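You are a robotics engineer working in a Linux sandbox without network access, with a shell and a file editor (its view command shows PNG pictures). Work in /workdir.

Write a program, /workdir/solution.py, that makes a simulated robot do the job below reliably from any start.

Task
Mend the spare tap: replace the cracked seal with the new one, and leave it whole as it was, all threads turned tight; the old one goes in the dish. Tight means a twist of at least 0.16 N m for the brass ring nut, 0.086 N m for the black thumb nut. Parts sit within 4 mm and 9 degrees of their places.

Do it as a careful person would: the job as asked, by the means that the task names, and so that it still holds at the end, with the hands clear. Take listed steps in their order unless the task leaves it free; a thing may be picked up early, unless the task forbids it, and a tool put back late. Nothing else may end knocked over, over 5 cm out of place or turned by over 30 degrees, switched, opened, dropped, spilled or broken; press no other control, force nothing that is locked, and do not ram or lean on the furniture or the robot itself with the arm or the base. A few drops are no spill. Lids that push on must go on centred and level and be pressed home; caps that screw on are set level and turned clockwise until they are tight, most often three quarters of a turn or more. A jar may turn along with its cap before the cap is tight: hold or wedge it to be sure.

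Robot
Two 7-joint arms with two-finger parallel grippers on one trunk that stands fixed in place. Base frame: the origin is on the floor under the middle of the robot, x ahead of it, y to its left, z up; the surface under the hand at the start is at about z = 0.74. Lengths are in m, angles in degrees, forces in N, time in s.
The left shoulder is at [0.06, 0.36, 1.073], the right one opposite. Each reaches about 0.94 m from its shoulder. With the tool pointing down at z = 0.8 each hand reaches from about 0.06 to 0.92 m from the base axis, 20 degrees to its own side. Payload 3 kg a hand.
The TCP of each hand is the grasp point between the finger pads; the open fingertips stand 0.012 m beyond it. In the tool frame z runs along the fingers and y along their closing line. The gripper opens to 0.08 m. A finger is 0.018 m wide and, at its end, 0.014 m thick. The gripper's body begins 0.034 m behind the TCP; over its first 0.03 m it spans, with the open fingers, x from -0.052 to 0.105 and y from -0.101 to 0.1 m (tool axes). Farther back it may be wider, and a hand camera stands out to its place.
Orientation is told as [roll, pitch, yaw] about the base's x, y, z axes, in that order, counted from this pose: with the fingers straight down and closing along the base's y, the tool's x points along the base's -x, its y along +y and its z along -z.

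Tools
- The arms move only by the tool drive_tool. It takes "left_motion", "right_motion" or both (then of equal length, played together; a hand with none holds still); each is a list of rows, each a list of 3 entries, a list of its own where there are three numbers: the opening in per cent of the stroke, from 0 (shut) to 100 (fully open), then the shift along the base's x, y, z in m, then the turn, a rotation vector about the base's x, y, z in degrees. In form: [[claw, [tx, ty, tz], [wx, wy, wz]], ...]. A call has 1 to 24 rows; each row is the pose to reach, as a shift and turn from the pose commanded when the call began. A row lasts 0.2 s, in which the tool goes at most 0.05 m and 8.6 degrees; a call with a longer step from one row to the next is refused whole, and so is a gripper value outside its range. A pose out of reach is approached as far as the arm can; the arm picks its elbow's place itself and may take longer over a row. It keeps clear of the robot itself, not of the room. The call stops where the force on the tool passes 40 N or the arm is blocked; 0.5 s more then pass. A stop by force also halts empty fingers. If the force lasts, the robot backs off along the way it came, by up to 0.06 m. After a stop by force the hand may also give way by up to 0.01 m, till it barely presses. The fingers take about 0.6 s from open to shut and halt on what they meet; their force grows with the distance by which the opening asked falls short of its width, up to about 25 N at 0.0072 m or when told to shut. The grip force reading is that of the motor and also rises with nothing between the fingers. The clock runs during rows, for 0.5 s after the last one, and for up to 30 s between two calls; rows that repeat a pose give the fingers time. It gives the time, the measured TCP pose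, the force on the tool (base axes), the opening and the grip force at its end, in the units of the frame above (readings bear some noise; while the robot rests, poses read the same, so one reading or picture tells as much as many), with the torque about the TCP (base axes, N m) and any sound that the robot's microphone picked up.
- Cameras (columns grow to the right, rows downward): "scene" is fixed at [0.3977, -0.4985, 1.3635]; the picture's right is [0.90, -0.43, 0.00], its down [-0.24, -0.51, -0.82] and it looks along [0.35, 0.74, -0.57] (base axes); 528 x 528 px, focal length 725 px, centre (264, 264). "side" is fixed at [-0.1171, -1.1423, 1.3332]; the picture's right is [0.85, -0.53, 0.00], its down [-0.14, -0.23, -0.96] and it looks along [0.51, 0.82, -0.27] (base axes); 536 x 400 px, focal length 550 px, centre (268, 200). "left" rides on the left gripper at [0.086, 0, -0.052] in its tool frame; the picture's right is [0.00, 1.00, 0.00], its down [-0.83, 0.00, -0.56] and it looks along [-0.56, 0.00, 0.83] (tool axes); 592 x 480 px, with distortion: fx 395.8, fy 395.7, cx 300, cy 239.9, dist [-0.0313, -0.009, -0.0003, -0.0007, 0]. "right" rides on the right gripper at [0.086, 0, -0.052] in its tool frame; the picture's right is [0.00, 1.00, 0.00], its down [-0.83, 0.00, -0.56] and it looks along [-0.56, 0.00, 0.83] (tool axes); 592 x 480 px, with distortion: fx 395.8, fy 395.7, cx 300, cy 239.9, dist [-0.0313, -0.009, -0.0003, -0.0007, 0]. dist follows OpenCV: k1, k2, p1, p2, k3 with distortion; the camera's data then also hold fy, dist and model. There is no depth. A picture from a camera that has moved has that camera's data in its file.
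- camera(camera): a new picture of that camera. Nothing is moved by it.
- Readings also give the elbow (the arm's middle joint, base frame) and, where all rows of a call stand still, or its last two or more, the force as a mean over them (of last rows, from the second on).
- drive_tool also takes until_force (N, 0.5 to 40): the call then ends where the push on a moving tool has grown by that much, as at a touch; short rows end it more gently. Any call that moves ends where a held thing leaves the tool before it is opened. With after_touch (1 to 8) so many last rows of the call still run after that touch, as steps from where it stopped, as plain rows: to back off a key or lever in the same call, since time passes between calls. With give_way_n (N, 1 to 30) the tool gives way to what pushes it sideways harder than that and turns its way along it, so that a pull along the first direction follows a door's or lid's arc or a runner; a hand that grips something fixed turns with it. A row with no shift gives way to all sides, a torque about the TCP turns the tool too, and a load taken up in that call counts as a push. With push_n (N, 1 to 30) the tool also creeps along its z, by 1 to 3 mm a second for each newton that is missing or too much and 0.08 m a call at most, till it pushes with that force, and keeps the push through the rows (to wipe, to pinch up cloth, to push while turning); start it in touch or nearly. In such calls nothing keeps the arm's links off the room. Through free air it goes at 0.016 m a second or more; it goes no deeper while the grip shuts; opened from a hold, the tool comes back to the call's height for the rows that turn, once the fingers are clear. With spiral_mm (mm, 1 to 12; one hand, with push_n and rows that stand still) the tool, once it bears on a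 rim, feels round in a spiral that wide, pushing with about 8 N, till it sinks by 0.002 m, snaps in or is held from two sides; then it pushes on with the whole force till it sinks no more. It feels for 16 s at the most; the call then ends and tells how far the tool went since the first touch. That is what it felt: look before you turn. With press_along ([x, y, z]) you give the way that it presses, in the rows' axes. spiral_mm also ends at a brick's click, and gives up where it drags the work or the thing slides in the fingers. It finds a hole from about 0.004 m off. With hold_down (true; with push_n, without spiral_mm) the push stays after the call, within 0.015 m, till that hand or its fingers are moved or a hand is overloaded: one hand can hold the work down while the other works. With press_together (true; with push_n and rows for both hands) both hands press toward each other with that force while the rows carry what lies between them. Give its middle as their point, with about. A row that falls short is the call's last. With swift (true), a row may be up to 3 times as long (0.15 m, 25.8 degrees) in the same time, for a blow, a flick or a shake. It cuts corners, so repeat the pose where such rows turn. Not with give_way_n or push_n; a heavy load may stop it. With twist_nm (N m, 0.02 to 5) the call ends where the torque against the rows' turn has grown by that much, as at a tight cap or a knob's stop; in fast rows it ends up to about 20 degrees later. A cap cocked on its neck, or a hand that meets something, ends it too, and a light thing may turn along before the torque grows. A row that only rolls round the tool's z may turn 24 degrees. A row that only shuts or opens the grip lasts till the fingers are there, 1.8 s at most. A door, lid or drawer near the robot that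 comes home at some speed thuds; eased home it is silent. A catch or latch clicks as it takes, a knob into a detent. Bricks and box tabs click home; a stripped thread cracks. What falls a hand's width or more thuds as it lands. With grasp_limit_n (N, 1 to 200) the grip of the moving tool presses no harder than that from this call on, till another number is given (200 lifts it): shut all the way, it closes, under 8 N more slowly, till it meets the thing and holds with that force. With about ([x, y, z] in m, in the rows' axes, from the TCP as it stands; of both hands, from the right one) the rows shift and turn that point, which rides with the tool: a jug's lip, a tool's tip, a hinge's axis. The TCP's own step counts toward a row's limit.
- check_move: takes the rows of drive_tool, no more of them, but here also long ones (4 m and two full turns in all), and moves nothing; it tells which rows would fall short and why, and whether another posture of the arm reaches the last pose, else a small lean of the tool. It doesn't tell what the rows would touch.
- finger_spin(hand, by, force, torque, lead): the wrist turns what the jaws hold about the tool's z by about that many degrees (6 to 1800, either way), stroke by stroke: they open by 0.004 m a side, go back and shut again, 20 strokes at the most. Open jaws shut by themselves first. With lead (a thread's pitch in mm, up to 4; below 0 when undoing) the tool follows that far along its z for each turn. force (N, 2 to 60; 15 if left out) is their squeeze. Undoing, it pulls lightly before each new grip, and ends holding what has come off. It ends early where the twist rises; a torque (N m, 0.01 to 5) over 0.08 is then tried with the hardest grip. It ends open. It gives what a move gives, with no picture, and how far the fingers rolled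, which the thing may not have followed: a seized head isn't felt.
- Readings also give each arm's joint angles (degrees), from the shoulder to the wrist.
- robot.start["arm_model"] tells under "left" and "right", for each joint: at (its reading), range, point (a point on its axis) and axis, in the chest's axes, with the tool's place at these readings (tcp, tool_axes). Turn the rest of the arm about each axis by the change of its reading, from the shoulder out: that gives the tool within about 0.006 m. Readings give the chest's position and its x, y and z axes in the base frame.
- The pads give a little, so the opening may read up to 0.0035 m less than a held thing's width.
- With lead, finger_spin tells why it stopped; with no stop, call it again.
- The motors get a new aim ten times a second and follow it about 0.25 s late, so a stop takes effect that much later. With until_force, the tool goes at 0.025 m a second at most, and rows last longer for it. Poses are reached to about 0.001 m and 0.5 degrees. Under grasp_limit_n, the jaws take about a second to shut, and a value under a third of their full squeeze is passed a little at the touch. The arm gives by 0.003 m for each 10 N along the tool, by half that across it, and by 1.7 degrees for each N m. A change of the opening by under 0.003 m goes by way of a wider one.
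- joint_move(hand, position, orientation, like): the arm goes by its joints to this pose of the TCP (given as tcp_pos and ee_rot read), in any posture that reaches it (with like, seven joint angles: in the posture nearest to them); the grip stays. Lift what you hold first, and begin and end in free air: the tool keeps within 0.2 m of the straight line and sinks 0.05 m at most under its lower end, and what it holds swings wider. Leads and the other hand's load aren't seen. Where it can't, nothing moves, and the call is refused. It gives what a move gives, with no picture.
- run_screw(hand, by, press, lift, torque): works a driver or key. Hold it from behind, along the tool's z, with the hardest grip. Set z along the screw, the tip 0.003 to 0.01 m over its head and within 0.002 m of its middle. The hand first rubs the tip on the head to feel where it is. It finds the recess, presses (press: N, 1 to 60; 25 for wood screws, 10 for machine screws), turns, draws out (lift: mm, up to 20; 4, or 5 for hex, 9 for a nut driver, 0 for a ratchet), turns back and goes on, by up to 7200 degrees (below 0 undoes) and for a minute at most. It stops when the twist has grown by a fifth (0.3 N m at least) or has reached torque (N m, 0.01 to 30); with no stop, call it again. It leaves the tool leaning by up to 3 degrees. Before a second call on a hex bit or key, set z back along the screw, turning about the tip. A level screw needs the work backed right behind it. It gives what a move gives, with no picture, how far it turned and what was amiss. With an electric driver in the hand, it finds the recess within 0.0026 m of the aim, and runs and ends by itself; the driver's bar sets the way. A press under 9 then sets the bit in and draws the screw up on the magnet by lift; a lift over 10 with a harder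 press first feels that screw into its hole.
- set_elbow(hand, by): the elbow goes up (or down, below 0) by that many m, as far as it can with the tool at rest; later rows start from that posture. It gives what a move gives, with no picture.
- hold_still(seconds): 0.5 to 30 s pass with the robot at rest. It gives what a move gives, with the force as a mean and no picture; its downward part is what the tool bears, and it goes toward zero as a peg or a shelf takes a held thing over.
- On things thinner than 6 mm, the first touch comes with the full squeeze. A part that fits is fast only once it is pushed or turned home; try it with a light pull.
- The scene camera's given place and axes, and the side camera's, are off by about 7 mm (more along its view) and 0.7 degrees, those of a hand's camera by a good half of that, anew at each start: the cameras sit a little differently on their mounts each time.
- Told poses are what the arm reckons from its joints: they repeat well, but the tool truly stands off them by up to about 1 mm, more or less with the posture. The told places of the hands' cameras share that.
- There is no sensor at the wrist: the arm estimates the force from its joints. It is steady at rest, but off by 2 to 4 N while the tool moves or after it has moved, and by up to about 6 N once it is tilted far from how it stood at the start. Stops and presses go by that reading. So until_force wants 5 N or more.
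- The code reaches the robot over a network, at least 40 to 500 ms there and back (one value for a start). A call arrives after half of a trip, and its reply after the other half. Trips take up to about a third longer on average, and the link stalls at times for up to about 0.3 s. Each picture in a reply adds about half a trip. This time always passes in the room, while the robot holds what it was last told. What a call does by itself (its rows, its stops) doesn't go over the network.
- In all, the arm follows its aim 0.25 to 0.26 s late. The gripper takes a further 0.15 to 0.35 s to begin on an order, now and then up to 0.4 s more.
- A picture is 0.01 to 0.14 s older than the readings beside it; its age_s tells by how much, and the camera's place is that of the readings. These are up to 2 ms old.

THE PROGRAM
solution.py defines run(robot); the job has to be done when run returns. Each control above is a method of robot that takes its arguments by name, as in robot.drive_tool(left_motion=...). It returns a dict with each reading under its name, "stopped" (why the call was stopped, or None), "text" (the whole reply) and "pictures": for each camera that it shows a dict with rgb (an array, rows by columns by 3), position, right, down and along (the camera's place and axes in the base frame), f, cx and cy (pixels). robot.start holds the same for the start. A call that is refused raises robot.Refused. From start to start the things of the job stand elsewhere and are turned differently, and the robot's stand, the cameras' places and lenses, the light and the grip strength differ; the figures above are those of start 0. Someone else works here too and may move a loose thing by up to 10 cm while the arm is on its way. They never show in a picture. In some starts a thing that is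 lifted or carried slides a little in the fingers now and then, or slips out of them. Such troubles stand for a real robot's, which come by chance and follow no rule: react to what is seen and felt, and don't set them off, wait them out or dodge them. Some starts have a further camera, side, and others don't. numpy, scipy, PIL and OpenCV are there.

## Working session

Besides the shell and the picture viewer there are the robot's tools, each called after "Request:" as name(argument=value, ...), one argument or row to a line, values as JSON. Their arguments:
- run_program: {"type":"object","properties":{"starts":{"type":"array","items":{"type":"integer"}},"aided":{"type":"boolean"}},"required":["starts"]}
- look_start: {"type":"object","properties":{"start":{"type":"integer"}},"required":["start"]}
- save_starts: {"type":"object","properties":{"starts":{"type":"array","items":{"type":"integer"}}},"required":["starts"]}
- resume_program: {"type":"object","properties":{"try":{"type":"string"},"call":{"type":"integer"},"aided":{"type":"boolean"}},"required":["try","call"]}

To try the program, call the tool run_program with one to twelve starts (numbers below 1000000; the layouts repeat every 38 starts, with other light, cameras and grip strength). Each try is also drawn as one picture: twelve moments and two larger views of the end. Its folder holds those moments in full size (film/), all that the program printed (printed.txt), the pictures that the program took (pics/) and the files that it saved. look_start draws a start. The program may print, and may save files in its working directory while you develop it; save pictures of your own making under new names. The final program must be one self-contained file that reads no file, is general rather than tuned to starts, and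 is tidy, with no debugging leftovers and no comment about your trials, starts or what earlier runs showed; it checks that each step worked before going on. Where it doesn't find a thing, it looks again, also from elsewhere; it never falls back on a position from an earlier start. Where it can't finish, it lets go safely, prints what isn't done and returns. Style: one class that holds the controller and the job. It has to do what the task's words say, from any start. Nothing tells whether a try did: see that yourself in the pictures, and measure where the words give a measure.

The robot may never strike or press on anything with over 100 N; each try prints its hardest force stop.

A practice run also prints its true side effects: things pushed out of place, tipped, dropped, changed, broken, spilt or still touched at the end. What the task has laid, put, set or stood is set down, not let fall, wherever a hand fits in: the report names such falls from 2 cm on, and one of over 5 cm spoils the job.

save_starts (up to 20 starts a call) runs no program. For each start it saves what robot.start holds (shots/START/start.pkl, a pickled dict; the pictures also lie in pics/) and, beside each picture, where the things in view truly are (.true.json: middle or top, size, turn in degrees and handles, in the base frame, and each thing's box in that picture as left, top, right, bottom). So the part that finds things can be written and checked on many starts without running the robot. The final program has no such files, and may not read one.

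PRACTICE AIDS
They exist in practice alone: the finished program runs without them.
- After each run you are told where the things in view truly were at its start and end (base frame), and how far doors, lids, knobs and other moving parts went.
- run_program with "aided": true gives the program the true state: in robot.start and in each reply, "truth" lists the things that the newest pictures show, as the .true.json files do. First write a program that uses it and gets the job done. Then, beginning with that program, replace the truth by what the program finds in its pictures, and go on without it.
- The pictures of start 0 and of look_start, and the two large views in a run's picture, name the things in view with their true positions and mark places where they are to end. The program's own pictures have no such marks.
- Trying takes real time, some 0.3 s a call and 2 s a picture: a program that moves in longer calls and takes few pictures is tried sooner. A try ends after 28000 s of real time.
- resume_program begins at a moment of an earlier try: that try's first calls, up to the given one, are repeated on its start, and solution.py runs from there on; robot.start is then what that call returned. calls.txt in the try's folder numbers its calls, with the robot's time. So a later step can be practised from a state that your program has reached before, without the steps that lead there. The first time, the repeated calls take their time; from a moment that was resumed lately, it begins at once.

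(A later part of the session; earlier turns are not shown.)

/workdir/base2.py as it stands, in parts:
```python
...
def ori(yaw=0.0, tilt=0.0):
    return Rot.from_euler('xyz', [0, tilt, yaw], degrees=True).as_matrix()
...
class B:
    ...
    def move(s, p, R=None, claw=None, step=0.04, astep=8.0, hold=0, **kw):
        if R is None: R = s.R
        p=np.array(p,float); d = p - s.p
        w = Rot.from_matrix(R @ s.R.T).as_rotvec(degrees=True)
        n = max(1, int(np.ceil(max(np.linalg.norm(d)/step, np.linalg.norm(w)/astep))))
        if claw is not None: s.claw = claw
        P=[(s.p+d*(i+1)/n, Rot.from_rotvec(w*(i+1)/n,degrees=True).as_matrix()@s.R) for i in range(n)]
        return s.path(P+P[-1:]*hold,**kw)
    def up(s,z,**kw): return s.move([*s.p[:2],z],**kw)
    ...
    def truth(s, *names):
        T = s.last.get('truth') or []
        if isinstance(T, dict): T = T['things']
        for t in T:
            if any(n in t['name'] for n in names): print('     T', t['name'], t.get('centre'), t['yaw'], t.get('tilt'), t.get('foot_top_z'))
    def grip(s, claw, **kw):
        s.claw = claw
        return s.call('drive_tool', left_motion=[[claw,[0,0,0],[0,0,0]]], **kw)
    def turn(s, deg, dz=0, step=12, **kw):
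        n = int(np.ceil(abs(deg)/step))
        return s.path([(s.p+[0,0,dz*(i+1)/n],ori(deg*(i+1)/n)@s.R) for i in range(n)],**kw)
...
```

Request:
resume_program(
  try="runs/018_start1",
  call=144,
  aided=true,
)

```text
start 1: the program ran to its end; ended at 1012 s after 109 calls; force stops 0; side effects: none; picture: runs/019_start1/film.png
truly, at the start (base frame, m): new seal middle [0.685, 0.039, 0.744], turned -109.0 degrees; swivel spout middle [0.759, 0.063, 0.814], turned -125.0 degrees; chrome handle middle [0.761, 0.115, 0.858], turned -90.0 degrees; brass ring nut middle [0.795, 0.115, 0.832], turned -90.0 degrees; chrome dome middle [0.795, 0.115, 0.845], turned -90.0 degrees; black thumb nut middle [0.795, 0.115, 0.871], turned -90.0 degrees; cracked seal middle [0.795, 0.115, 0.775], turned -90.0 degrees; dish inside top [0.705, 0.261, 0.744], turned -68.0 degrees; short siphon middle [0.76, -0.17, 0.827], turned -90.0 degrees; air valve middle [0.64, -0.19, 0.756], turned -90.0 degrees; wooden valve holder middle [0.64, -0.19, 0.748], turned -90.0 degrees; pump chamber middle [0.725, -0.27, 0.764], turned -90.0 degrees; neck gasket middle [0.635, -0.285, 0.747], turned -90.0 degrees; wooden siphon holder middle [0.76, -0.17, 0.77], turned -90.0 degrees; dish middle [0.705, 0.261, 0.751], turned -68.0 degrees; small pump flask middle [0.76, -0.423, 0.817], turned -90.0 degrees
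truly, at the end (base frame, m): new seal middle [0.685, 0.039, 0.744], turned -109.0 degrees; swivel spout middle [0.759, 0.063, 0.814], turned -125.0 degrees; chrome handle middle [0.761, 0.115, 0.858], turned -91.0 degrees; brass ring nut middle [0.795, 0.115, 0.832], turned 5.0 degrees; chrome dome middle [0.795, 0.115, 0.844], turned -90.0 degrees; black thumb nut middle [0.795, 0.115, 0.871], turned 15.0 degrees; cracked seal middle [0.795, 0.115, 0.775], turned -90.0 degrees; dish inside top [0.705, 0.261, 0.744], turned -68.0 degrees; tap leaflet middle [0.95, 0.245, 0.883], turned -93.0 degrees; short siphon middle [0.76, -0.17, 0.827], turned -90.0 degrees; air valve middle [0.64, -0.19, 0.756], turned -90.0 degrees; dish middle [0.705, 0.261, 0.751], turned -68.0 degrees; wooden valve holder middle [0.64, -0.19, 0.748], turned -90.0 degrees; neck gasket middle [0.635, -0.285, 0.747], turned -90.0 degrees; pump chamber middle [0.725, -0.27, 0.764], turned -90.0 degrees; wooden siphon holder middle [0.76, -0.17, 0.77], turned -90.0 degrees
ool got
     T black thumb nut [0.797, 0.116, 0.879] -109.0 8 [0.87, 0.887]
[837.2] move: p=[0.7958, 0.117, 0.8862] r=[1.2, -0.8, -178.6] F=[-0.8, 0.0, 2.0] T=[0.09, -0.24, 0.04] w=0.0199 gf=22.0 q=[3.0, 58.1, 25.9, 60.1, -22.2, 66.6, -151.8] stop=None
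     T black thumb nut [0.793, 0.117, 0.879] 72.0 7 [0.87, 0.887]
[838.5] move: p=[0.7958, 0.1164, 0.8891] r=[1.2, -0.8, -178.9] F=[-1.0, 0.6, 0.6] T=[0.1, -0.16, 0.0] w=0.0199 gf=22.1 q=[3.2, 58.0, 25.9, 59.7, -22.2, 67.1, -152.1] stop=None
     T black thumb nut [0.793, 0.116, 0.882] 72.0 7 [0.873, 0.89]
[839.4] move: p=[0.7958, 0.1162, 0.8857] r=[1.2, -0.8, -178.9] F=[-1.2, -0.1, 0.9] T=[0.05, -0.28, 0.15] w=0.0199 gf=21.8 q=[3.2, 58.3, 25.9, 59.7, -22.3, 66.8, -152.1] stop=None
[899.3] finger_spin: p=[0.7961, 0.1153, 0.8826] r=[1.0, -1.3, -179.3] F=[0.7, -0.9, 1.3] T=[0.33, -0.14, 0.06] w=0.0321 gf=0.1 q=[3.5, 59.2, 25.9, 58.4, -22.4, 67.7, -152.5] stop=None
    >> ['fingers rolled: 900.0', 'strokes: 6']
     T chrome handle [0.761, 0.115, 0.855] -90.0 6 [0.844, 0.866]
     T black thumb nut [0.795, 0.115, 0.874] -107.0 0 [0.867, 0.881]
[959.0] finger_spin: p=[0.7969, 0.1155, 0.8805] r=[0.3, -0.8, -179.8] F=[0.5, 0.0, 2.2] T=[-0.03, -0.07, -0.18] w=0.0321 gf=0.1 q=[4.0, 59.2, 25.3, 58.5, -22.8, 67.3, -152.7] stop=None
    >> ['fingers rolled: 900.0', 'strokes: 6']
     T chrome handle [0.761, 0.115, 0.857] -91.0 3 [0.849, 0.865]
     T black thumb nut [0.795, 0.115, 0.872] 72.0 0 [0.865, 0.879]
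[1009.6] finger_spin: p=[0.7963, 0.1147, 0.879] r=[-0.8, -0.1, -57.5] F=[-0.8, -0.5, 3.1] T=[0.26, -0.1, -0.05] w=0.032 gf=0.1 q=[14.2, 56.3, 6.9, 59.9, -5.5, 64.6, -37.0] stop=the twist at the wrist rose to the torque asked for
    >> ['fingers rolled: 405.0', 'strokes: 6', 'stopped: the twist at the wrist rose to the torque asked for']
     T chrome handle [0.761, 0.115, 0.858] -91.0 0 [0.852, 0.864]
     T black thumb nut [0.795, 0.115, 0.871] 15.0 0 [0.864, 0.878]
[1010.8] drive_tool: p=[0.7963, 0.1147, 0.8791] r=[-0.8, -0.1, -57.5] F=[-1.1, -0.5, 3.2] T=[0.21, -0.13, -0.03] w=0.0399 gf=0.1 q=[14.2, 56.3, 6.9, 59.9, -5.5, 64.6, -37.0] stop=None
[1011.9] move: p=[0.7956, 0.1148, 0.9197] r=[-0.8, -0.1, -57.5] F=[0.9, -0.6, 2.9] T=[0.12, 0.07, 0.01] w=0.0399 gf=0.1 q=[14.2, 53.3, 7.1, 59.1, -5.4, 68.2, -37.0] stop=None
     T chrome handle [0.761, 0.115, 0.858] -91.0 0 [0.852, 0.864]
     T chrome dome [0.795, 0.115, 0.844] -90.0 0 [0.838, 0.851]
     T black thumb nut [0.795, 0.115, 0.871] 15.0 0 [0.864, 0.878]
```

```bash
cd /workdir; cat runs/019_start1/printed.txt | sed 's/ q=\[[^]]*\]//; s/ r=\[[^]]*\]//;s/ gf=[^ ]*//' | cut -c1-150
```

```text
[682.6] move: p=[0.7951, 0.1143, 0.8642] F=[0.4, 0.5, 2.5] T=[0.29, -0.32, 0.35] w=0.0462 stop=None
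     T chrome dome [0.796, 0.115, 0.849] -90.0 0 [0.843, 0.856]
[690.4] move: p=[0.7948, 0.1153, 0.8519] F=[1.4, 0.0, 3.3] T=[0.16, -0.03, -0.11] w=0.0462 stop=stopped in row 4 (left hand): the force on the tool ch
     T chrome dome [0.795, 0.115, 0.845] -90.0 0 [0.838, 0.851]
[691.5] move: p=[0.7948, 0.1153, 0.8519] F=[1.2, 0.0, 3.4] T=[0.12, -0.03, -0.11] w=0.0462 stop=None
     T chrome dome [0.795, 0.115, 0.845] -90.0 0 [0.838, 0.851]
[692.5] move: p=[0.7949, 0.1153, 0.8518] F=[1.0, 0.0, 5.4] T=[0.18, -0.03, -0.11] w=0.0462 stop=None
     T chrome dome [0.795, 0.115, 0.845] -90.0 0 [0.838, 0.851]
[693.6] move: p=[0.7948, 0.1153, 0.8518] F=[0.0, 0.1, 7.2] T=[0.19, 0.0, -0.12] w=0.0462 stop=None
     T chrome dome [0.795, 0.115, 0.845] -90.0 0 [0.838, 0.851]
[694.6] move: p=[0.7948, 0.1153, 0.8518] F=[-0.7, 0.5, 9.0] T=[0.16, 0.02, -0.11] w=0.0462 stop=None
     T chrome dome [0.795, 0.115, 0.845] -90.0 0 [0.838, 0.851]
[695.7] move: p=[0.7948, 0.1153, 0.8518] F=[-1.6, 0.9, 10.5] T=[0.14, 0.01, -0.12] w=0.0462 stop=None
     T chrome dome [0.795, 0.115, 0.845] -90.0 0 [0.838, 0.851]
[696.5] move: p=[0.7947, 0.1153, 0.8518] F=[1.0, -0.1, 4.3] T=[0.17, 0.03, -0.13] w=0.0462 stop=None
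     T chrome dome [0.795, 0.115, 0.845] -90.0 0 [0.838, 0.851]
[697.6] drive_tool: p=[0.7947, 0.1153, 0.8517] F=[1.1, -0.1, 3.4] T=[0.17, -0.01, -0.07] w=0.0643 stop=None
[698.8] move: p=[0.7949, 0.1151, 0.9203] F=[-0.4, 0.4, 2.3] T=[0.18, -0.27, 0.2] w=0.0643 stop=None
     T chrome dome [0.795, 0.115, 0.844] -90.0 0 [0.838, 0.851]
[701.1] move: p=[0.7202, 0.3799, 0.9311] F=[0.0, -0.4, 2.0] T=[0.29, -0.24, 0.06] w=0.0444 stop=None
[702.9] move: p=[0.7196, 0.3799, 0.7702] F=[-0.7, -0.1, 1.6] T=[0.18, -0.25, 0.22] w=0.0444 stop=None
[704.4] move: p=[0.7193, 0.3798, 0.7545] F=[0.1, 0.7, 1.9] T=[0.0, -0.12, 0.25] w=0.0444 stop=None
[705.7] drive_tool: p=[0.7193, 0.3798, 0.7546] F=[-0.3, 0.5, 1.9] T=[0.09, -0.12, 0.27] w=0.0272 stop=None
     T chrome handle [0.686, 0.38, 0.746] -90.0 0 [0.74, 0.752]
[707.3] move: p=[0.7195, 0.3798, 0.92] F=[1.3, -0.8, 1.4] T=[0.16, -0.34, -0.01] w=0.0272 stop=None
[709.4] move: p=[0.7945, 0.1141, 0.9203] F=[0.6, -0.1, 0.5] T=[0.14, 0.08, 0.11] w=0.0272 stop=None
     T chrome handle [0.761, 0.114, 0.911] -90.0 0 [0.905, 0.917]
[711.0] move: p=[0.7954, 0.115, 0.8798] F=[0.5, -0.7, 1.9] T=[0.25, 0.01, 0.16] w=0.0272 stop=None
     T chrome handle [0.761, 0.115, 0.863] -90.0 0 [0.857, 0.869]
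[721.5] move: p=[0.7949, 0.1148, 0.8671] F=[0.2, -0.2, 2.0] T=[0.36, -0.01, 0.02] w=0.0272 stop=stopped in row 5 (left hand): the force on the tool ch
     T chrome handle [0.761, 0.115, 0.858] -90.0 0 [0.852, 0.864]
     T chrome dome [0.795, 0.115, 0.844] -90.0 0 [0.838, 0.851]
[722.5] move: p=[0.7949, 0.1148, 0.8671] F=[-0.4, -0.2, 4.3] T=[0.32, 0.0, 0.0] w=0.0272 stop=None
     T chrome handle [0.761, 0.115, 0.858] -90.0 0 [0.852, 0.864]
[723.6] move: p=[0.7949, 0.1148, 0.8671] F=[-1.1, 0.2, 6.3] T=[0.3, -0.02, 0.0] w=0.0272 stop=None
     T chrome handle [0.761, 0.115, 0.858] -90.0 0 [0.852, 0.864]
[724.6] move: p=[0.7949, 0.1148, 0.8671] F=[-2.0, 0.2, 7.8] T=[0.31, 0.02, 0.01] w=0.0272 stop=None
     T chrome handle [0.761, 0.115, 0.858] -90.0 0 [0.852, 0.864]
[725.5] move: p=[0.7949, 0.1148, 0.8671] F=[0.0, -0.3, 3.1] T=[0.32, -0.05, 0.01] w=0.0272 stop=None
[726.7] drive_tool: p=[0.7948, 0.1148, 0.8671] F=[-0.3, -0.5, 2.4] T=[0.32, -0.06, 0.03] w=0.0442 stop=None
[727.8] move: p=[0.7952, 0.1146, 0.9187] F=[0.3, -0.5, 0.0] T=[0.31, 0.04, 0.09] w=0.0442 stop=None
     T chrome handle [0.761, 0.115, 0.855] -90.0 6 [0.844, 0.866]
     T chrome dome [0.795, 0.115, 0.844] -90.0 0 [0.838, 0.851]
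[730.2] move: p=[0.6198, 0.1292, 0.9297] F=[0.3, 0.3, 0.9] T=[0.09, -0.23, 0.11] w=0.0401 stop=None
[733.2] move: p=[0.6217, 0.132, 0.7822] F=[0.4, 7.0, 8.6] T=[-0.29, -0.33, 0.88] w=0.0401 stop=None
[734.9] move: p=[0.6196, 0.1308, 0.7661] F=[-3.2, 1.1, 1.4] T=[0.11, -0.48, 0.16] w=0.0401 stop=stopped in row 5 (left hand): the force on the tool ch
[736.2] drive_tool: p=[0.6193, 0.1309, 0.7675] F=[-4.4, 1.2, 3.3] T=[0.19, -0.5, -0.04] w=0.0 stop=None
     T black thumb nut [0.621, 0.13, 0.747] -109.0 1 [0.74, 0.754]
[738.8] drive_tool: p=[0.6185, 0.1312, 0.7676] F=[0.5, 0.4, 2.1] T=[0.16, -0.09, 0.03] w=0.0399 stop=None
[741.9] move: p=[0.6196, 0.1327, 0.7569] F=[-0.9, -0.7, 2.7] T=[0.29, -0.4, 0.04] w=0.0399 stop=None
[742.8] move: p=[0.6197, 0.1327, 0.7544] F=[-0.7, -0.2, 2.9] T=[0.03, -0.2, 0.1] w=0.0399 stop=None
[744.2] drive_tool: p=[0.6197, 0.1327, 0.7545] F=[-0.7, -0.3, 3.1] T=[0.05, -0.19, 0.1] w=0.0201 stop=None
     T black thumb nut [0.621, 0.133, 0.747] -110.0 0 [0.74, 0.754]
[745.9] move: p=[0.6191, 0.1327, 0.9201] F=[2.1, -0.1, 1.6] T=[0.31, -0.06, 0.12] w=0.0201 stop=None
[747.5] move: p=[0.7961, 0.1162, 0.9215] F=[0.5, -0.3, 2.3] T=[0.13, -0.16, 0.1] w=0.0201 stop=None
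     T black thumb nut [0.798, 0.116, 0.914] -110.0 0 [0.907, 0.921]
[748.8] move: p=[0.7956, 0.1168, 0.8925] F=[0.0, 0.0, 4.0] T=[0.18, -0.03, 0.08] w=0.0201 stop=None
[750.4] move: p=[0.7957, 0.1168, 0.8873] F=[0.4, -0.5, 4.1] T=[0.17, -0.22, 0.08] w=0.0201 stop=stopped in row 5 (left hand): the force on the tool ch
     T black thumb nut [0.798, 0.117, 0.88] -110.0 0 [0.872, 0.887]
     probe 0 [2.3 2.5 0.1] [0.6, -1.0, 3.6]
     probe 180 [-1.8  1.3  0.1] [0.7, -1.3, 2.6]
     probe 90 [0.2 3.4 0. ] [0.9, -1.3, 2.4]
     probe 270 [ 0.4 -0.3  0.2] [1.1, -0.6, 2.0]
[755.5] move: p=[0.7961, 0.1167, 0.8921] F=[1.3, -0.1, 2.1] T=[0.09, -0.06, -0.1] w=0.0201 stop=None
[756.3] move: p=[0.7961, 0.1167, 0.892] F=[1.1, 0.0, 1.9] T=[0.05, -0.09, -0.08] w=0.0201 stop=None
[758.0] move: p=[0.7961, 0.1174, 0.8873] F=[0.4, 0.4, 3.2] T=[0.05, -0.28, 0.09] w=0.0201 stop=stopped in row 5 (left hand): the force on the tool cha
     T black thumb nut [0.798, 0.117, 0.88] -110.0 0 [0.872, 0.887]
     probe 0 [2.21 1.61 0.1 ] [-0.2, 0.7, 2.7]
     probe 180 [-2.19  1.71  0.  ] [0.5, 1.3, 2.7]
     probe 90 [0.41 3.81 0.2 ] [-0.3, 0.7, 3.2]
     probe 270 [ 0.41 -0.89  0.6 ] [1.4, 1.2, 2.5]
     T black thumb nut [0.797, 0.115, 0.878] -109.0 7 [0.869, 0.887]
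[775.6] move: p=[0.7955, 0.1157, 0.8856] F=[-2.1, -2.5, 4.2] T=[0.23, -0.11, 0.04] w=0.0199 stop=stopped in row 4 (left hand): the force on the tool c
     T black thumb nut [0.797, 0.116, 0.878] -109.0 7 [0.869, 0.887]
     probe 0 [0.31 0.21 0.1 ] [-7.3, -2.3, 6.2]
     probe 180 [-1.19  1.21  0.7 ] [1.3, -3.0, 4.1]
     probe 90 [-0.69  1.31  0.7 ] [-1.9, -4.9, 5.4]
     probe 270 [0.21 0.41 0.4 ] [-0.4, -0.9, 4.4]
[780.7] move: p=[0.7959, 0.1173, 0.8909] F=[1.4, -2.1, 1.1] T=[0.32, -0.08, 0.07] w=0.0199 stop=None
[781.6] move: p=[0.7962, 0.1176, 0.8914] F=[1.3, -1.8, 1.4] T=[0.29, -0.09, 0.12] w=0.0199 stop=None
[783.2] move: p=[0.7964, 0.1176, 0.887] F=[1.0, -1.5, 1.2] T=[0.33, -0.03, 0.23] w=0.0199 stop=stopped in row 5 (left hand): the force on the tool cha
     T black thumb nut [0.798, 0.117, 0.879] -109.0 8 [0.871, 0.888]
     probe 0 [ 2.31  2.21 -0.2 ] [0.7, -0.7, 1.4]
     probe 180 [-1.79  1.71  0.2 ] [1.6, -0.3, 3.0]
     probe 90 [0.31 3.81 0.  ] [0.6, 0.2, 3.1]
     probe 270 [ 0.51 -0.49 -0.5 ] [0.3, 0.0, 3.2]
     T black thumb nut [0.799, 0.118, 0.879] -109.0 7 [0.87, 0.888]
[800.6] move: p=[0.7976, 0.1179, 0.8867] F=[0.3, -0.2, 2.6] T=[0.16, -0.13, -0.17] w=0.0199 stop=stopped in row 4 (left hand): the force on the tool c
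     T black thumb nut [0.799, 0.118, 0.879] -109.0 8 [0.871, 0.888]
     probe 0 [1.91 1.71 0.  ] [-1.1, -0.5, 2.6]
     probe 180 [-0.69  2.31  0.3 ] [2.7, -0.8, 2.3]
     probe 90 [-0.59  2.71  0.3 ] [0.3, -2.1, 2.9]
     probe 270 [0.51 0.21 0.  ] [0.6, 0.1, 2.5]
[805.7] move: p=[0.7965, 0.1179, 0.8917] F=[1.5, -0.5, -0.8] T=[0.31, 0.09, -0.02] w=0.0199 stop=None
[806.6] move: p=[0.7966, 0.1177, 0.892] F=[1.4, -0.2, -0.4] T=[0.28, 0.07, -0.08] w=0.0199 stop=None
[808.4] move: p=[0.7973, 0.1178, 0.8869] F=[0.9, -0.1, 1.4] T=[0.2, 0.01, 0.0] w=0.0199 stop=stopped in row 6 (left hand): the force on the tool chang
     T black thumb nut [0.799, 0.118, 0.879] -109.0 8 [0.871, 0.888]
     probe 0 [2.39 1.99 0.  ] [0.2, 0.2, 1.9]
     probe 180 [-1.11  2.19  0.3 ] [1.5, 0.2, 2.9]
     probe 90 [0.49 3.89 0.3 ] [0.5, -0.2, 1.7]
     probe 270 [ 0.09 -0.91  0.1 ] [0.9, 0.6, 1.9]
     T black thumb nut [0.799, 0.118, 0.879] -109.0 7 [0.87, 0.888]
[825.8] move: p=[0.7979, 0.1179, 0.8867] F=[1.4, -0.1, 4.0] T=[0.12, -0.08, 0.1] w=0.0199 stop=stopped in row 4 (left hand): the force on the tool cha
     T black thumb nut [0.799, 0.118, 0.879] -109.0 7 [0.871, 0.888]
     probe 0 [1.99 1.49 0.3 ] [0.6, -0.2, 2.4]
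     probe 180 [-1.91  1.89  0.4 ] [2.3, 0.6, 3.6]
     probe 90 [-0.11  2.99  0.2 ] [-1.2, -1.6, 5.0]
     probe 270 [ 0.89  0.19 -0.1 ] [0.3, 0.2, 3.7]
[830.9] move: p=[0.7967, 0.1186, 0.8908] F=[0.2, -1.6, 2.6] T=[0.31, -0.15, -0.01] w=0.0199 stop=None
[831.7] move: p=[0.7953, 0.117, 0.8913] F=[0.7, -1.5, 2.5] T=[0.39, 0.04, -0.11] w=0.0199 stop=None
[833.6] move: p=[0.7955, 0.1165, 0.8864] F=[1.4, -0.7, 3.3] T=[0.15, 0.07, 0.09] w=0.0199 stop=stopped in row 6 (left hand): the force on the tool cha
     T black thumb nut [0.797, 0.116, 0.879] -109.0 8 [0.87, 0.887]
[837.2] move: p=[0.7958, 0.117, 0.8862] F=[-0.8, 0.0, 2.0] T=[0.09, -0.24, 0.04] w=0.0199 stop=None
     T black thumb nut [0.793, 0.117, 0.879] 72.0 7 [0.87, 0.887]
[838.5] move: p=[0.7958, 0.1164, 0.8891] F=[-1.0, 0.6, 0.6] T=[0.1, -0.16, 0.0] w=0.0199 stop=None
     T black thumb nut [0.793, 0.116, 0.882] 72.0 7 [0.873, 0.89]
[839.4] move: p=[0.7958, 0.1162, 0.8857] F=[-1.2, -0.1, 0.9] T=[0.05, -0.28, 0.15] w=0.0199 stop=None
[899.3] finger_spin: p=[0.7961, 0.1153, 0.8826] F=[0.7, -0.9, 1.3] T=[0.33, -0.14, 0.06] w=0.0321 stop=None
    >> ['fingers rolled: 900.0', 'strokes: 6']
     T chrome handle [0.761, 0.115, 0.855] -90.0 6 [0.844, 0.866]
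     T black thumb nut [0.795, 0.115, 0.874] -107.0 0 [0.867, 0.881]
[959.0] finger_spin: p=[0.7969, 0.1155, 0.8805] F=[0.5, 0.0, 2.2] T=[-0.03, -0.07, -0.18] w=0.0321 stop=None
    >> ['fingers rolled: 900.0', 'strokes: 6']
     T chrome handle [0.761, 0.115, 0.857] -91.0 3 [0.849, 0.865]
     T black thumb nut [0.795, 0.115, 0.872] 72.0 0 [0.865, 0.879]
[1009.6] finger_spin: p=[0.7963, 0.1147, 0.879] F=[-0.8, -0.5, 3.1] T=[0.26, -0.1, -0.05] w=0.032 stop=the twist at the wrist rose to the torque asked
    >> ['fingers rolled: 405.0', 'strokes: 6', 'stopped: the twist at the wrist rose to the torque asked for']
     T chrome handle [0.761, 0.115, 0.858] -91.0 0 [0.852, 0.864]
     T black thumb nut [0.795, 0.115, 0.871] 15.0 0 [0.864, 0.878]
[1010.8] drive_tool: p=[0.7963, 0.1147, 0.8791] F=[-1.1, -0.5, 3.2] T=[0.21, -0.13, -0.03] w=0.0399 stop=None
[1011.9] move: p=[0.7956, 0.1148, 0.9197] F=[0.9, -0.6, 2.9] T=[0.12, 0.07, 0.01] w=0.0399 stop=None
     T chrome handle [0.761, 0.115, 0.858] -91.0 0 [0.852, 0.864]
     T chrome dome [0.795, 0.115, 0.844] -90.0 0 [0.838, 0.851]
     T black thumb nut [0.795, 0.115, 0.871] 15.0 0 [0.864, 0.878]
```

```bash
cd /workdir; tail -1 runs/019_start1/calls.txt; cat > e17.py <<'EOF'
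def run(robot):
    b = B(robot)
    A=np.array([0.7957,0.1151,0])
    b.move(A+[0,0,0.92],ori(0),claw=50); b.up(0.879); b.grip(0); b.truth('thumb')
    def t(d):
        b.turn(d,quiet=True); r=robot.hold_still(seconds=0.5); b.last=r
        print(r['left_ee_rot'][2],r['left_wrist_torque'],r['left_grip_width'],r['left_gripper_force'],[x for x in r['text'].split('\n') if 'heard' in x],end=''); b.truth('thumb')
    for i in range(14): t(-4)
    for i in range(30): t(4)
    for i in range(20): t(-4)
    b.grip(50)
EOF
cat base2.py e17.py > solution.py
```

```text
253 1012.0 s camera
```

Request:
resume_program(
  try="runs/019_start1",
  call=253,
  aided=true,
)

```text
start 1: the program ran to its end; ended at 1147 s after 132 calls; force stops 0; side effects: none; picture: runs/020_start1/film.png
truly, at the start (base frame, m): new seal middle [0.685, 0.039, 0.744], turned -109.0 degrees; swivel spout middle [0.759, 0.063, 0.814], turned -125.0 degrees; chrome handle middle [0.761, 0.115, 0.858], turned -90.0 degrees; brass ring nut middle [0.795, 0.115, 0.832], turned -90.0 degrees; chrome dome middle [0.795, 0.115, 0.845], turned -90.0 degrees; black thumb nut middle [0.795, 0.115, 0.871], turned -90.0 degrees; cracked seal middle [0.795, 0.115, 0.775], turned -90.0 degrees; dish inside top [0.705, 0.261, 0.744], turned -68.0 degrees; short siphon middle [0.76, -0.17, 0.827], turned -90.0 degrees; air valve middle [0.64, -0.19, 0.756], turned -90.0 degrees; wooden valve holder middle [0.64, -0.19, 0.748], turned -90.0 degrees; pump chamber middle [0.725, -0.27, 0.764], turned -90.0 degrees; neck gasket middle [0.635, -0.285, 0.747], turned -90.0 degrees; wooden siphon holder middle [0.76, -0.17, 0.77], turned -90.0 degrees; dish middle [0.705, 0.261, 0.751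], turned -68.0 degrees; small pump flask middle [0.76, -0.423, 0.817], turned -90.0 degrees
truly, at the end (base frame, m): new seal middle [0.685, 0.039, 0.744], turned -109.0 degrees; swivel spout middle [0.759, 0.063, 0.814], turned -125.0 degrees; chrome handle middle [0.761, 0.115, 0.858], turned -91.0 degrees; brass ring nut middle [0.795, 0.115, 0.832], turned 5.0 degrees; chrome dome middle [0.795, 0.115, 0.844], turned -90.0 degrees; black thumb nut middle [0.795, 0.115, 0.871], turned 20.0 degrees; cracked seal middle [0.795, 0.115, 0.775], turned -90.0 degrees; dish inside top [0.705, 0.261, 0.744], turned -68.0 degrees; tap leaflet middle [0.95, 0.245, 0.883], turned -93.0 degrees; short siphon middle [0.76, -0.17, 0.827], turned -90.0 degrees; dish middle [0.705, 0.261, 0.751], turned -68.0 degrees; air valve middle [0.64, -0.19, 0.756], turned -90.0 degrees; wooden valve holder middle [0.64, -0.19, 0.748], turned -90.0 degrees; neck gasket middle [0.635, -0.285, 0.747], turned -90.0 degrees; pump chamber middle [0.725, -0.27, 0.764], turned -90.0 degrees; wooden siphon holder middle [0.76, -0.17, 0.77], turned -90.0 degrees
 [0.11, 0.22, -0.02] 0.0199 21.3 []     T black thumb nut [0.795, 0.115, 0.871] 95.0 0 [0.864, 0.878]
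63.9 [0.17, -0.11, 0.08] 0.0199 21.6 []     T black thumb nut [0.795, 0.115, 0.871] 99.0 0 [0.864, 0.878]
60.0 [0.13, -0.03, 0.03] 0.0199 21.9 []     T black thumb nut [0.795, 0.115, 0.871] 95.0 0 [0.864, 0.878]
56.2 [0.16, -0.24, 0.06] 0.0199 22.2 []     T black thumb nut [0.795, 0.115, 0.871] 91.0 0 [0.864, 0.878]
52.0 [0.46, 0.05, 0.03] 0.0199 22.0 []     T black thumb nut [0.795, 0.115, 0.871] 87.0 0 [0.864, 0.878]
48.0 [0.24, -0.01, 0.03] 0.0199 22.0 []     T black thumb nut [0.795, 0.115, 0.871] 83.0 0 [0.864, 0.878]
44.1 [0.05, -0.04, 0.08] 0.0199 22.2 []     T black thumb nut [0.795, 0.115, 0.871] 80.0 0 [0.864, 0.878]
40.0 [-0.06, -0.14, 0.01] 0.0199 22.5 []     T black thumb nut [0.795, 0.115, 0.871] 76.0 0 [0.864, 0.878]
35.9 [0.35, 0.08, -0.07] 0.0199 21.9 []     T black thumb nut [0.795, 0.115, 0.871] 71.0 0 [0.864, 0.878]
31.9 [0.42, 0.06, 0.01] 0.0199 22.6 []     T black thumb nut [0.795, 0.115, 0.871] 67.0 0 [0.864, 0.878]
27.9 [0.28, -0.04, 0.11] 0.0199 22.0 []     T black thumb nut [0.795, 0.115, 0.871] 63.0 0 [0.864, 0.878]
23.9 [0.43, 0.13, 0.14] 0.0199 21.5 []     T black thumb nut [0.795, 0.115, 0.871] 59.0 0 [0.864, 0.878]
20.2 [0.26, 0.0, 0.04] 0.0199 22.0 []     T black thumb nut [0.795, 0.115, 0.871] 56.0 0 [0.864, 0.878]
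16.0 [0.1, -0.07, -0.06] 0.0199 22.1 []     T black thumb nut [0.795, 0.115, 0.871] 52.0 0 [0.864, 0.878]
12.2 [-0.01, -0.11, -0.03] 0.0199 22.4 []     T black thumb nut [0.795, 0.115, 0.871] 48.0 0 [0.864, 0.878]
8.0 [0.19, -0.14, 0.18] 0.0199 22.2 []     T black thumb nut [0.795, 0.115, 0.871] 44.0 0 [0.864, 0.878]
4.1 [-0.11, 0.07, -0.05] 0.0199 21.4 []     T black thumb nut [0.795, 0.115, 0.871] 40.0 0 [0.864, 0.878]
0.0 [0.03, 0.01, -0.1] 0.0199 22.0 []     T black thumb nut [0.795, 0.115, 0.871] 36.0 0 [0.864, 0.878]
-3.8 [-0.04, 0.04, 0.05] 0.0199 21.7 []     T black thumb nut [0.795, 0.115, 0.871] 32.0 0 [0.864, 0.878]
-8.3 [-0.07, 0.09, 0.12] 0.0199 22.4 []     T black thumb nut [0.795, 0.115, 0.871] 28.0 0 [0.864, 0.878]
-12.0 [0.45, 0.17, 0.18] 0.0199 21.8 []     T black thumb nut [0.795, 0.115, 0.871] 24.0 0 [0.864, 0.878]
-16.2 [0.23, 0.15, 0.11] 0.0199 22.6 []     T black thumb nut [0.795, 0.115, 0.871] 20.0 0 [0.864, 0.878]
[1146.8] drive_tool: p=[0.7958, 0.1151, 0.8784] r=[0.0, 0.1, -16.2] F=[0.8, -0.6, 0.4] T=[0.23, 0.16, 0.09] w=0.0399 gf=0.1 q=[17.6, 55.6, 1.4, 60.9, -1.3, 63.5, 2.7] stop=None
```

```bash
cd /workdir; cat runs/020_start1/printed.txt | sed 's/ q=\[[^]]*\]//; s/black thumb nut//' | cut -c1-130
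```

```text
[1014.4] move: p=[0.7958, 0.1146, 0.9194] r=[0.0, 0.2, 0.1] F=[0.7, -0.9, 2.0] T=[0.47, -0.01, -0.04] w=0.0399 gf=0.0 stop=None
[1015.4] move: p=[0.7961, 0.1148, 0.8783] r=[0.0, 0.3, -0.1] F=[0.0, -0.9, 1.5] T=[0.33, -0.05, 0.17] w=0.0399 gf=0.2 stop=None
[1016.7] drive_tool: p=[0.7956, 0.1152, 0.8786] r=[0.0, 0.3, -0.1] F=[0.0, 0.2, 1.6] T=[0.28, -0.08, 0.24] w=0.0202 gf=22.0 stop=N
     T  [0.795, 0.115, 0.871] 15.0 0 [0.864, 0.878]
-4.2 [0.3, 0.0, 0.04] 0.0202 21.7 []     T  [0.795, 0.115, 0.871] 11.0 0 [0.864, 0.878]
-8.1 [0.39, 0.12, 0.01] 0.0202 21.7 []     T  [0.795, 0.115, 0.871] 7.0 0 [0.864, 0.878]
-11.9 [0.43, 0.02, -0.03] 0.0204 21.7 []     T  [0.795, 0.115, 0.871] 6.0 0 [0.864, 0.878]
-16.2 [0.48, -0.15, 0.04] 0.0202 21.8 []     T  [0.795, 0.115, 0.871] 6.0 0 [0.864, 0.878]
-20.0 [0.16, -0.03, -0.01] 0.0202 22.1 []     T  [0.795, 0.115, 0.871] 6.0 0 [0.864, 0.878]
-24.0 [0.22, -0.13, 0.01] 0.0201 21.9 []     T  [0.795, 0.115, 0.871] 6.0 0 [0.864, 0.878]
-27.9 [0.14, 0.08, 0.17] 0.0201 21.8 []     T  [0.795, 0.115, 0.871] 6.0 0 [0.864, 0.878]
-31.9 [0.3, -0.07, -0.02] 0.0199 22.3 []     T  [0.795, 0.115, 0.871] 4.0 0 [0.864, 0.878]
-36.2 [-0.04, 0.06, 0.02] 0.0199 22.3 []     T  [0.795, 0.115, 0.871] 1.0 0 [0.864, 0.878]
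-39.8 [0.22, -0.09, 0.17] 0.0201 22.1 []     T  [0.795, 0.115, 0.871] 0.0 0 [0.864, 0.878]
-43.9 [0.15, -0.19, 0.16] 0.0201 22.0 []     T  [0.795, 0.115, 0.871] -1.0 0 [0.864, 0.878]
-48.1 [0.35, 0.01, 0.16] 0.0202 22.5 []     T  [0.795, 0.115, 0.871] -2.0 0 [0.864, 0.878]
-51.8 [0.25, -0.18, 0.07] 0.0204 21.7 []     T  [0.795, 0.115, 0.871] -2.0 0 [0.864, 0.878]
-56.0 [0.16, 0.05, 0.01] 0.0204 22.2 []     T  [0.795, 0.115, 0.871] -2.0 0 [0.864, 0.878]
-52.2 [0.19, 0.12, -0.07] 0.0204 21.6 []     T  [0.795, 0.115, 0.871] -2.0 0 [0.864, 0.878]
-48.2 [0.27, -0.03, 0.11] 0.0202 22.6 []     T  [0.795, 0.115, 0.871] -2.0 0 [0.864, 0.878]
-44.2 [0.2, -0.05, 0.12] 0.0201 21.7 []     T  [0.795, 0.115, 0.871] -2.0 0 [0.864, 0.878]
-40.2 [0.1, 0.13, -0.14] 0.0201 21.9 []     T  [0.795, 0.115, 0.871] -2.0 0 [0.864, 0.878]
-36.3 [0.25, -0.12, -0.06] 0.0199 22.1 []     T  [0.795, 0.115, 0.871] -1.0 0 [0.864, 0.878]
-32.1 [0.34, -0.26, -0.05] 0.0199 21.6 []     T  [0.795, 0.115, 0.871] 3.0 0 [0.864, 0.878]
-28.3 [0.38, -0.19, 0.02] 0.0199 22.1 []     T  [0.795, 0.115, 0.871] 6.0 0 [0.864, 0.878]
-24.1 [-0.03, 0.07, -0.12] 0.0199 22.1 []     T  [0.795, 0.115, 0.871] 10.0 0 [0.864, 0.878]
-20.2 [0.19, -0.11, -0.03] 0.0199 21.7 []     T  [0.795, 0.115, 0.871] 14.0 0 [0.864, 0.878]
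-16.3 [0.26, -0.11, 0.05] 0.0199 21.8 []     T  [0.795, 0.115, 0.871] 18.0 0 [0.864, 0.878]
-12.0 [0.1, -0.08, 0.0] 0.0199 22.2 []     T  [0.795, 0.115, 0.871] 23.0 0 [0.864, 0.878]
-8.0 [-0.2, 0.0, 0.12] 0.0199 22.2 []     T  [0.795, 0.115, 0.871] 27.0 0 [0.864, 0.878]
-3.9 [-0.19, -0.15, 0.14] 0.0199 21.9 []     T  [0.795, 0.115, 0.871] 31.0 0 [0.864, 0.878]
-0.2 [-0.06, -0.25, 0.15] 0.0199 21.7 []     T  [0.795, 0.115, 0.871] 35.0 0 [0.864, 0.878]
3.9 [-0.01, 0.09, 0.08] 0.0199 21.8 []     T  [0.795, 0.115, 0.871] 39.0 0 [0.864, 0.878]
7.7 [0.43, -0.23, 0.04] 0.0199 21.9 []     T  [0.795, 0.115, 0.871] 42.0 0 [0.864, 0.878]
11.8 [0.04, -0.3, 0.03] 0.0199 22.3 []     T  [0.795, 0.115, 0.871] 47.0 0 [0.864, 0.878]
15.9 [0.19, 0.01, 0.04] 0.0199 22.2 []     T  [0.795, 0.115, 0.871] 51.0 0 [0.864, 0.878]
20.0 [0.03, 0.07, -0.02] 0.0199 21.7 []     T  [0.795, 0.115, 0.871] 55.0 0 [0.864, 0.878]
24.1 [0.08, -0.24, -0.06] 0.0199 22.0 []     T  [0.795, 0.115, 0.871] 59.0 0 [0.864, 0.878]
28.0 [-0.1, -0.2, 0.05] 0.0199 22.3 []     T  [0.795, 0.115, 0.871] 63.0 0 [0.864, 0.878]
32.0 [0.1, -0.21, 0.09] 0.0199 22.5 []     T  [0.795, 0.115, 0.871] 67.0 0 [0.864, 0.878]
36.1 [0.17, -0.11, 0.22] 0.0199 22.0 []     T  [0.795, 0.115, 0.871] 71.0 0 [0.864, 0.878]
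39.7 [0.21, -0.11, 0.07] 0.0199 22.1 []     T  [0.795, 0.115, 0.871] 75.0 0 [0.864, 0.878]
43.9 [0.14, -0.01, -0.06] 0.0199 21.6 []     T  [0.795, 0.115, 0.871] 79.0 0 [0.864, 0.878]
48.0 [0.27, -0.1, -0.02] 0.0199 22.0 []     T  [0.795, 0.115, 0.871] 83.0 0 [0.864, 0.878]
51.6 [0.35, 0.03, -0.03] 0.0199 21.7 []     T  [0.795, 0.115, 0.871] 87.0 0 [0.864, 0.878]
55.9 [0.33, -0.09, 0.11] 0.0199 21.6 []     T  [0.795, 0.115, 0.871] 91.0 0 [0.864, 0.878]
59.7 [0.11, 0.22, -0.02] 0.0199 21.3 []     T  [0.795, 0.115, 0.871] 95.0 0 [0.864, 0.878]
63.9 [0.17, -0.11, 0.08] 0.0199 21.6 []     T  [0.795, 0.115, 0.871] 99.0 0 [0.864, 0.878]
60.0 [0.13, -0.03, 0.03] 0.0199 21.9 []     T  [0.795, 0.115, 0.871] 95.0 0 [0.864, 0.878]
56.2 [0.16, -0.24, 0.06] 0.0199 22.2 []     T  [0.795, 0.115, 0.871] 91.0 0 [0.864, 0.878]
52.0 [0.46, 0.05, 0.03] 0.0199 22.0 []     T  [0.795, 0.115, 0.871] 87.0 0 [0.864, 0.878]
48.0 [0.24, -0.01, 0.03] 0.0199 22.0 []     T  [0.795, 0.115, 0.871] 83.0 0 [0.864, 0.878]
44.1 [0.05, -0.04, 0.08] 0.0199 22.2 []     T  [0.795, 0.115, 0.871] 80.0 0 [0.864, 0.878]
40.0 [-0.06, -0.14, 0.01] 0.0199 22.5 []     T  [0.795, 0.115, 0.871] 76.0 0 [0.864, 0.878]
35.9 [0.35, 0.08, -0.07] 0.0199 21.9 []     T  [0.795, 0.115, 0.871] 71.0 0 [0.864, 0.878]
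31.9 [0.42, 0.06, 0.01] 0.0199 22.6 []     T  [0.795, 0.115, 0.871] 67.0 0 [0.864, 0.878]
27.9 [0.28, -0.04, 0.11] 0.0199 22.0 []     T  [0.795, 0.115, 0.871] 63.0 0 [0.864, 0.878]
23.9 [0.43, 0.13, 0.14] 0.0199 21.5 []     T  [0.795, 0.115, 0.871] 59.0 0 [0.864, 0.878]
20.2 [0.26, 0.0, 0.04] 0.0199 22.0 []     T  [0.795, 0.115, 0.871] 56.0 0 [0.864, 0.878]
16.0 [0.1, -0.07, -0.06] 0.0199 22.1 []     T  [0.795, 0.115, 0.871] 52.0 0 [0.864, 0.878]
12.2 [-0.01, -0.11, -0.03] 0.0199 22.4 []     T  [0.795, 0.115, 0.871] 48.0 0 [0.864, 0.878]
8.0 [0.19, -0.14, 0.18] 0.0199 22.2 []     T  [0.795, 0.115, 0.871] 44.0 0 [0.864, 0.878]
4.1 [-0.11, 0.07, -0.05] 0.0199 21.4 []     T  [0.795, 0.115, 0.871] 40.0 0 [0.864, 0.878]
0.0 [0.03, 0.01, -0.1] 0.0199 22.0 []     T  [0.795, 0.115, 0.871] 36.0 0 [0.864, 0.878]
-3.8 [-0.04, 0.04, 0.05] 0.0199 21.7 []     T  [0.795, 0.115, 0.871] 32.0 0 [0.864, 0.878]
-8.3 [-0.07, 0.09, 0.12] 0.0199 22.4 []     T  [0.795, 0.115, 0.871] 28.0 0 [0.864, 0.878]
-12.0 [0.45, 0.17, 0.18] 0.0199 21.8 []     T  [0.795, 0.115, 0.871] 24.0 0 [0.864, 0.878]
-16.2 [0.23, 0.15, 0.11] 0.0199 22.6 []     T  [0.795, 0.115, 0.871] 20.0 0 [0.864, 0.878]
[1146.8] drive_tool: p=[0.7958, 0.1151, 0.8784] r=[0.0, 0.1, -16.2] F=[0.8, -0.6, 0.4] T=[0.23, 0.16, 0.09] w=0.0399 gf=0.1 stop=N
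```

```bash
cd /workdir; cat > e18.py <<'EOF'
def run(robot):
    b = B(robot)
    A=np.array([0.7957,0.1151,0])
    ring=robot.start['time']<700
    name='ring' if ring else 'thumb'
    def avg(n=12):
        T=[robot.hold_still(seconds=0.5)['left_wrist_torque'][2] for i in range(n)]
        return '%.3f +- %.3f'%(np.mean(T),np.std(T)/np.sqrt(n))
    def t(d,n=12):
        r=b.turn(d,quiet=True)
        print(r['left_ee_rot'][2],avg(n),r['left_grip_width'],[x for x in r['text'].split('\n') if 'heard' in x],r['stopped'],end=''); b.truth(name)
    if ring:
        b.grip(85); b.move(A+[0,0,0.92],ori(-70)); b.move(A+[0,0,0.92],ori(5)); b.up(0.841,step=0.01); print('open',avg()); b.grip(0); t(0.01)
        t(60); t(-20); t(-15); t(-10); t(-10); t(-5)
        for i in range(10): t(-6,8)
        b.grip(85); print('open',avg())
    else:
        b.move(A+[0,0,0.92],ori(0),claw=50); b.up(0.879); print('open',avg()); b.grip(0)
        t(50); t(-15); t(-15); t(-10); t(-5); t(-5); t(-4); t(-4); t(-4); t(-15); t(-15)
        b.grip(50); print('open',avg())
EOF
cat base2.py e18.py > solution.py
```

```text
(no output)
```

Request:
resume_program(
  try="runs/019_start1",
  call=253,
  aided=true,
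)

```text
start 1: the program ran to its end; ended at 1209 s after 171 calls; force stops 0; side effects: none; picture: runs/021_start1/film.png
truly, at the start (base frame, m): new seal middle [0.685, 0.039, 0.744], turned -109.0 degrees; swivel spout middle [0.759, 0.063, 0.814], turned -125.0 degrees; chrome handle middle [0.761, 0.115, 0.858], turned -90.0 degrees; brass ring nut middle [0.795, 0.115, 0.832], turned -90.0 degrees; chrome dome middle [0.795, 0.115, 0.845], turned -90.0 degrees; black thumb nut middle [0.795, 0.115, 0.871], turned -90.0 degrees; cracked seal middle [0.795, 0.115, 0.775], turned -90.0 degrees; dish inside top [0.705, 0.261, 0.744], turned -68.0 degrees; short siphon middle [0.76, -0.17, 0.827], turned -90.0 degrees; air valve middle [0.64, -0.19, 0.756], turned -90.0 degrees; wooden valve holder middle [0.64, -0.19, 0.748], turned -90.0 degrees; pump chamber middle [0.725, -0.27, 0.764], turned -90.0 degrees; neck gasket middle [0.635, -0.285, 0.747], turned -90.0 degrees; wooden siphon holder middle [0.76, -0.17, 0.77], turned -90.0 degrees; dish middle [0.705, 0.261, 0.751], turned -68.0 degrees; small pump flask middle [0.76, -0.423, 0.817], turned -90.0 degrees
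truly, at the end (base frame, m): new seal middle [0.685, 0.039, 0.744], turned -109.0 degrees; swivel spout middle [0.759, 0.063, 0.814], turned -125.0 degrees; chrome handle middle [0.761, 0.115, 0.858], turned -91.0 degrees; brass ring nut middle [0.795, 0.115, 0.832], turned 5.0 degrees; chrome dome middle [0.795, 0.115, 0.844], turned -90.0 degrees; black thumb nut middle [0.795, 0.115, 0.871], turned -1.0 degrees; cracked seal middle [0.795, 0.115, 0.775], turned -90.0 degrees; dish inside top [0.705, 0.261, 0.744], turned -68.0 degrees; tap leaflet middle [0.95, 0.245, 0.883], turned -93.0 degrees; short siphon middle [0.76, -0.17, 0.827], turned -90.0 degrees; dish middle [0.705, 0.261, 0.751], turned -68.0 degrees; air valve middle [0.64, -0.19, 0.756], turned -90.0 degrees; wooden valve holder middle [0.64, -0.19, 0.748], turned -90.0 degrees; neck gasket middle [0.635, -0.285, 0.747], turned -90.0 degrees; pump chamber middle [0.725, -0.27, 0.764], turned -90.0 degrees; wooden siphon holder middle [0.76, -0.17, 0.77], turned -90.0 degrees
[1014.4] move: p=[0.7957, 0.1144, 0.9197] r=[-0.1, 0.1, 0.1] F=[0.8, -0.9, 1.7] T=[0.48, 0.02, -0.08] w=0.0399 gf=0.0 q=[19.6, 52.8, -2.1, 59.8, 1.9, 67.6, 17.7] stop=None
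[1015.4] move: p=[0.7959, 0.1151, 0.8791] r=[-0.1, 0.2, -0.1] F=[0.0, -0.8, 1.4] T=[0.29, -0.04, 0.17] w=0.0399 gf=0.2 q=[19.5, 55.6, -1.9, 60.8, 1.9, 63.7, 17.5] stop=None
open 0.142 +- 0.011
[1030.5] drive_tool: p=[0.7959, 0.1152, 0.8789] r=[-0.1, 0.2, -0.1] F=[-1.0, -0.2, 1.8] T=[0.22, -0.02, 0.19] w=0.0202 gf=22.4 q=[19.5, 55.6, -1.9, 60.9, 1.9, 63.7, 17.5] stop=None
49.9 -0.002 +- 0.028 0.0202 [] None     T black thumb nut [0.795, 0.115, 0.871] 64.0 0 [0.864, 0.878]
34.7 0.021 +- 0.016 0.0202 [] None     T black thumb nut [0.795, 0.115, 0.871] 49.0 0 [0.864, 0.878]
20.2 0.126 +- 0.014 0.0202 [] None     T black thumb nut [0.795, 0.115, 0.871] 34.0 0 [0.864, 0.878]
9.8 0.019 +- 0.025 0.0202 [] None     T black thumb nut [0.795, 0.115, 0.871] 23.0 0 [0.864, 0.878]
4.9 0.072 +- 0.020 0.0202 [] None     T black thumb nut [0.795, 0.115, 0.871] 18.0 0 [0.864, 0.878]
0.1 0.024 +- 0.018 0.0202 [] None     T black thumb nut [0.795, 0.115, 0.871] 13.0 0 [0.864, 0.878]
-3.8 0.118 +- 0.022 0.0202 [] None     T black thumb nut [0.795, 0.115, 0.871] 9.0 0 [0.864, 0.878]
-7.9 0.114 +- 0.020 0.0202 [] None     T black thumb nut [0.795, 0.115, 0.871] 6.0 0 [0.864, 0.878]
-11.7 0.000 +- 0.023 0.0204 [] None     T black thumb nut [0.795, 0.115, 0.871] 5.0 0 [0.864, 0.878]
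-27.2 0.039 +- 0.018 0.0201 [] None     T black thumb nut [0.795, 0.115, 0.871] 5.0 0 [0.864, 0.878]
-41.8 0.158 +- 0.018 0.0201 [] None     T black thumb nut [0.795, 0.115, 0.871] -1.0 0 [0.864, 0.878]
[1194.8] drive_tool: p=[0.796, 0.1152, 0.8788] r=[-0.2, 0.4, -42.0] F=[0.4, -1.2, 1.7] T=[0.16, 0.0, 0.05] w=0.0401 gf=0.1 q=[15.3, 56.1, 5.3, 60.2, -4.8, 64.4, -21.6] stop=None
open 0.047 +- 0.008
```

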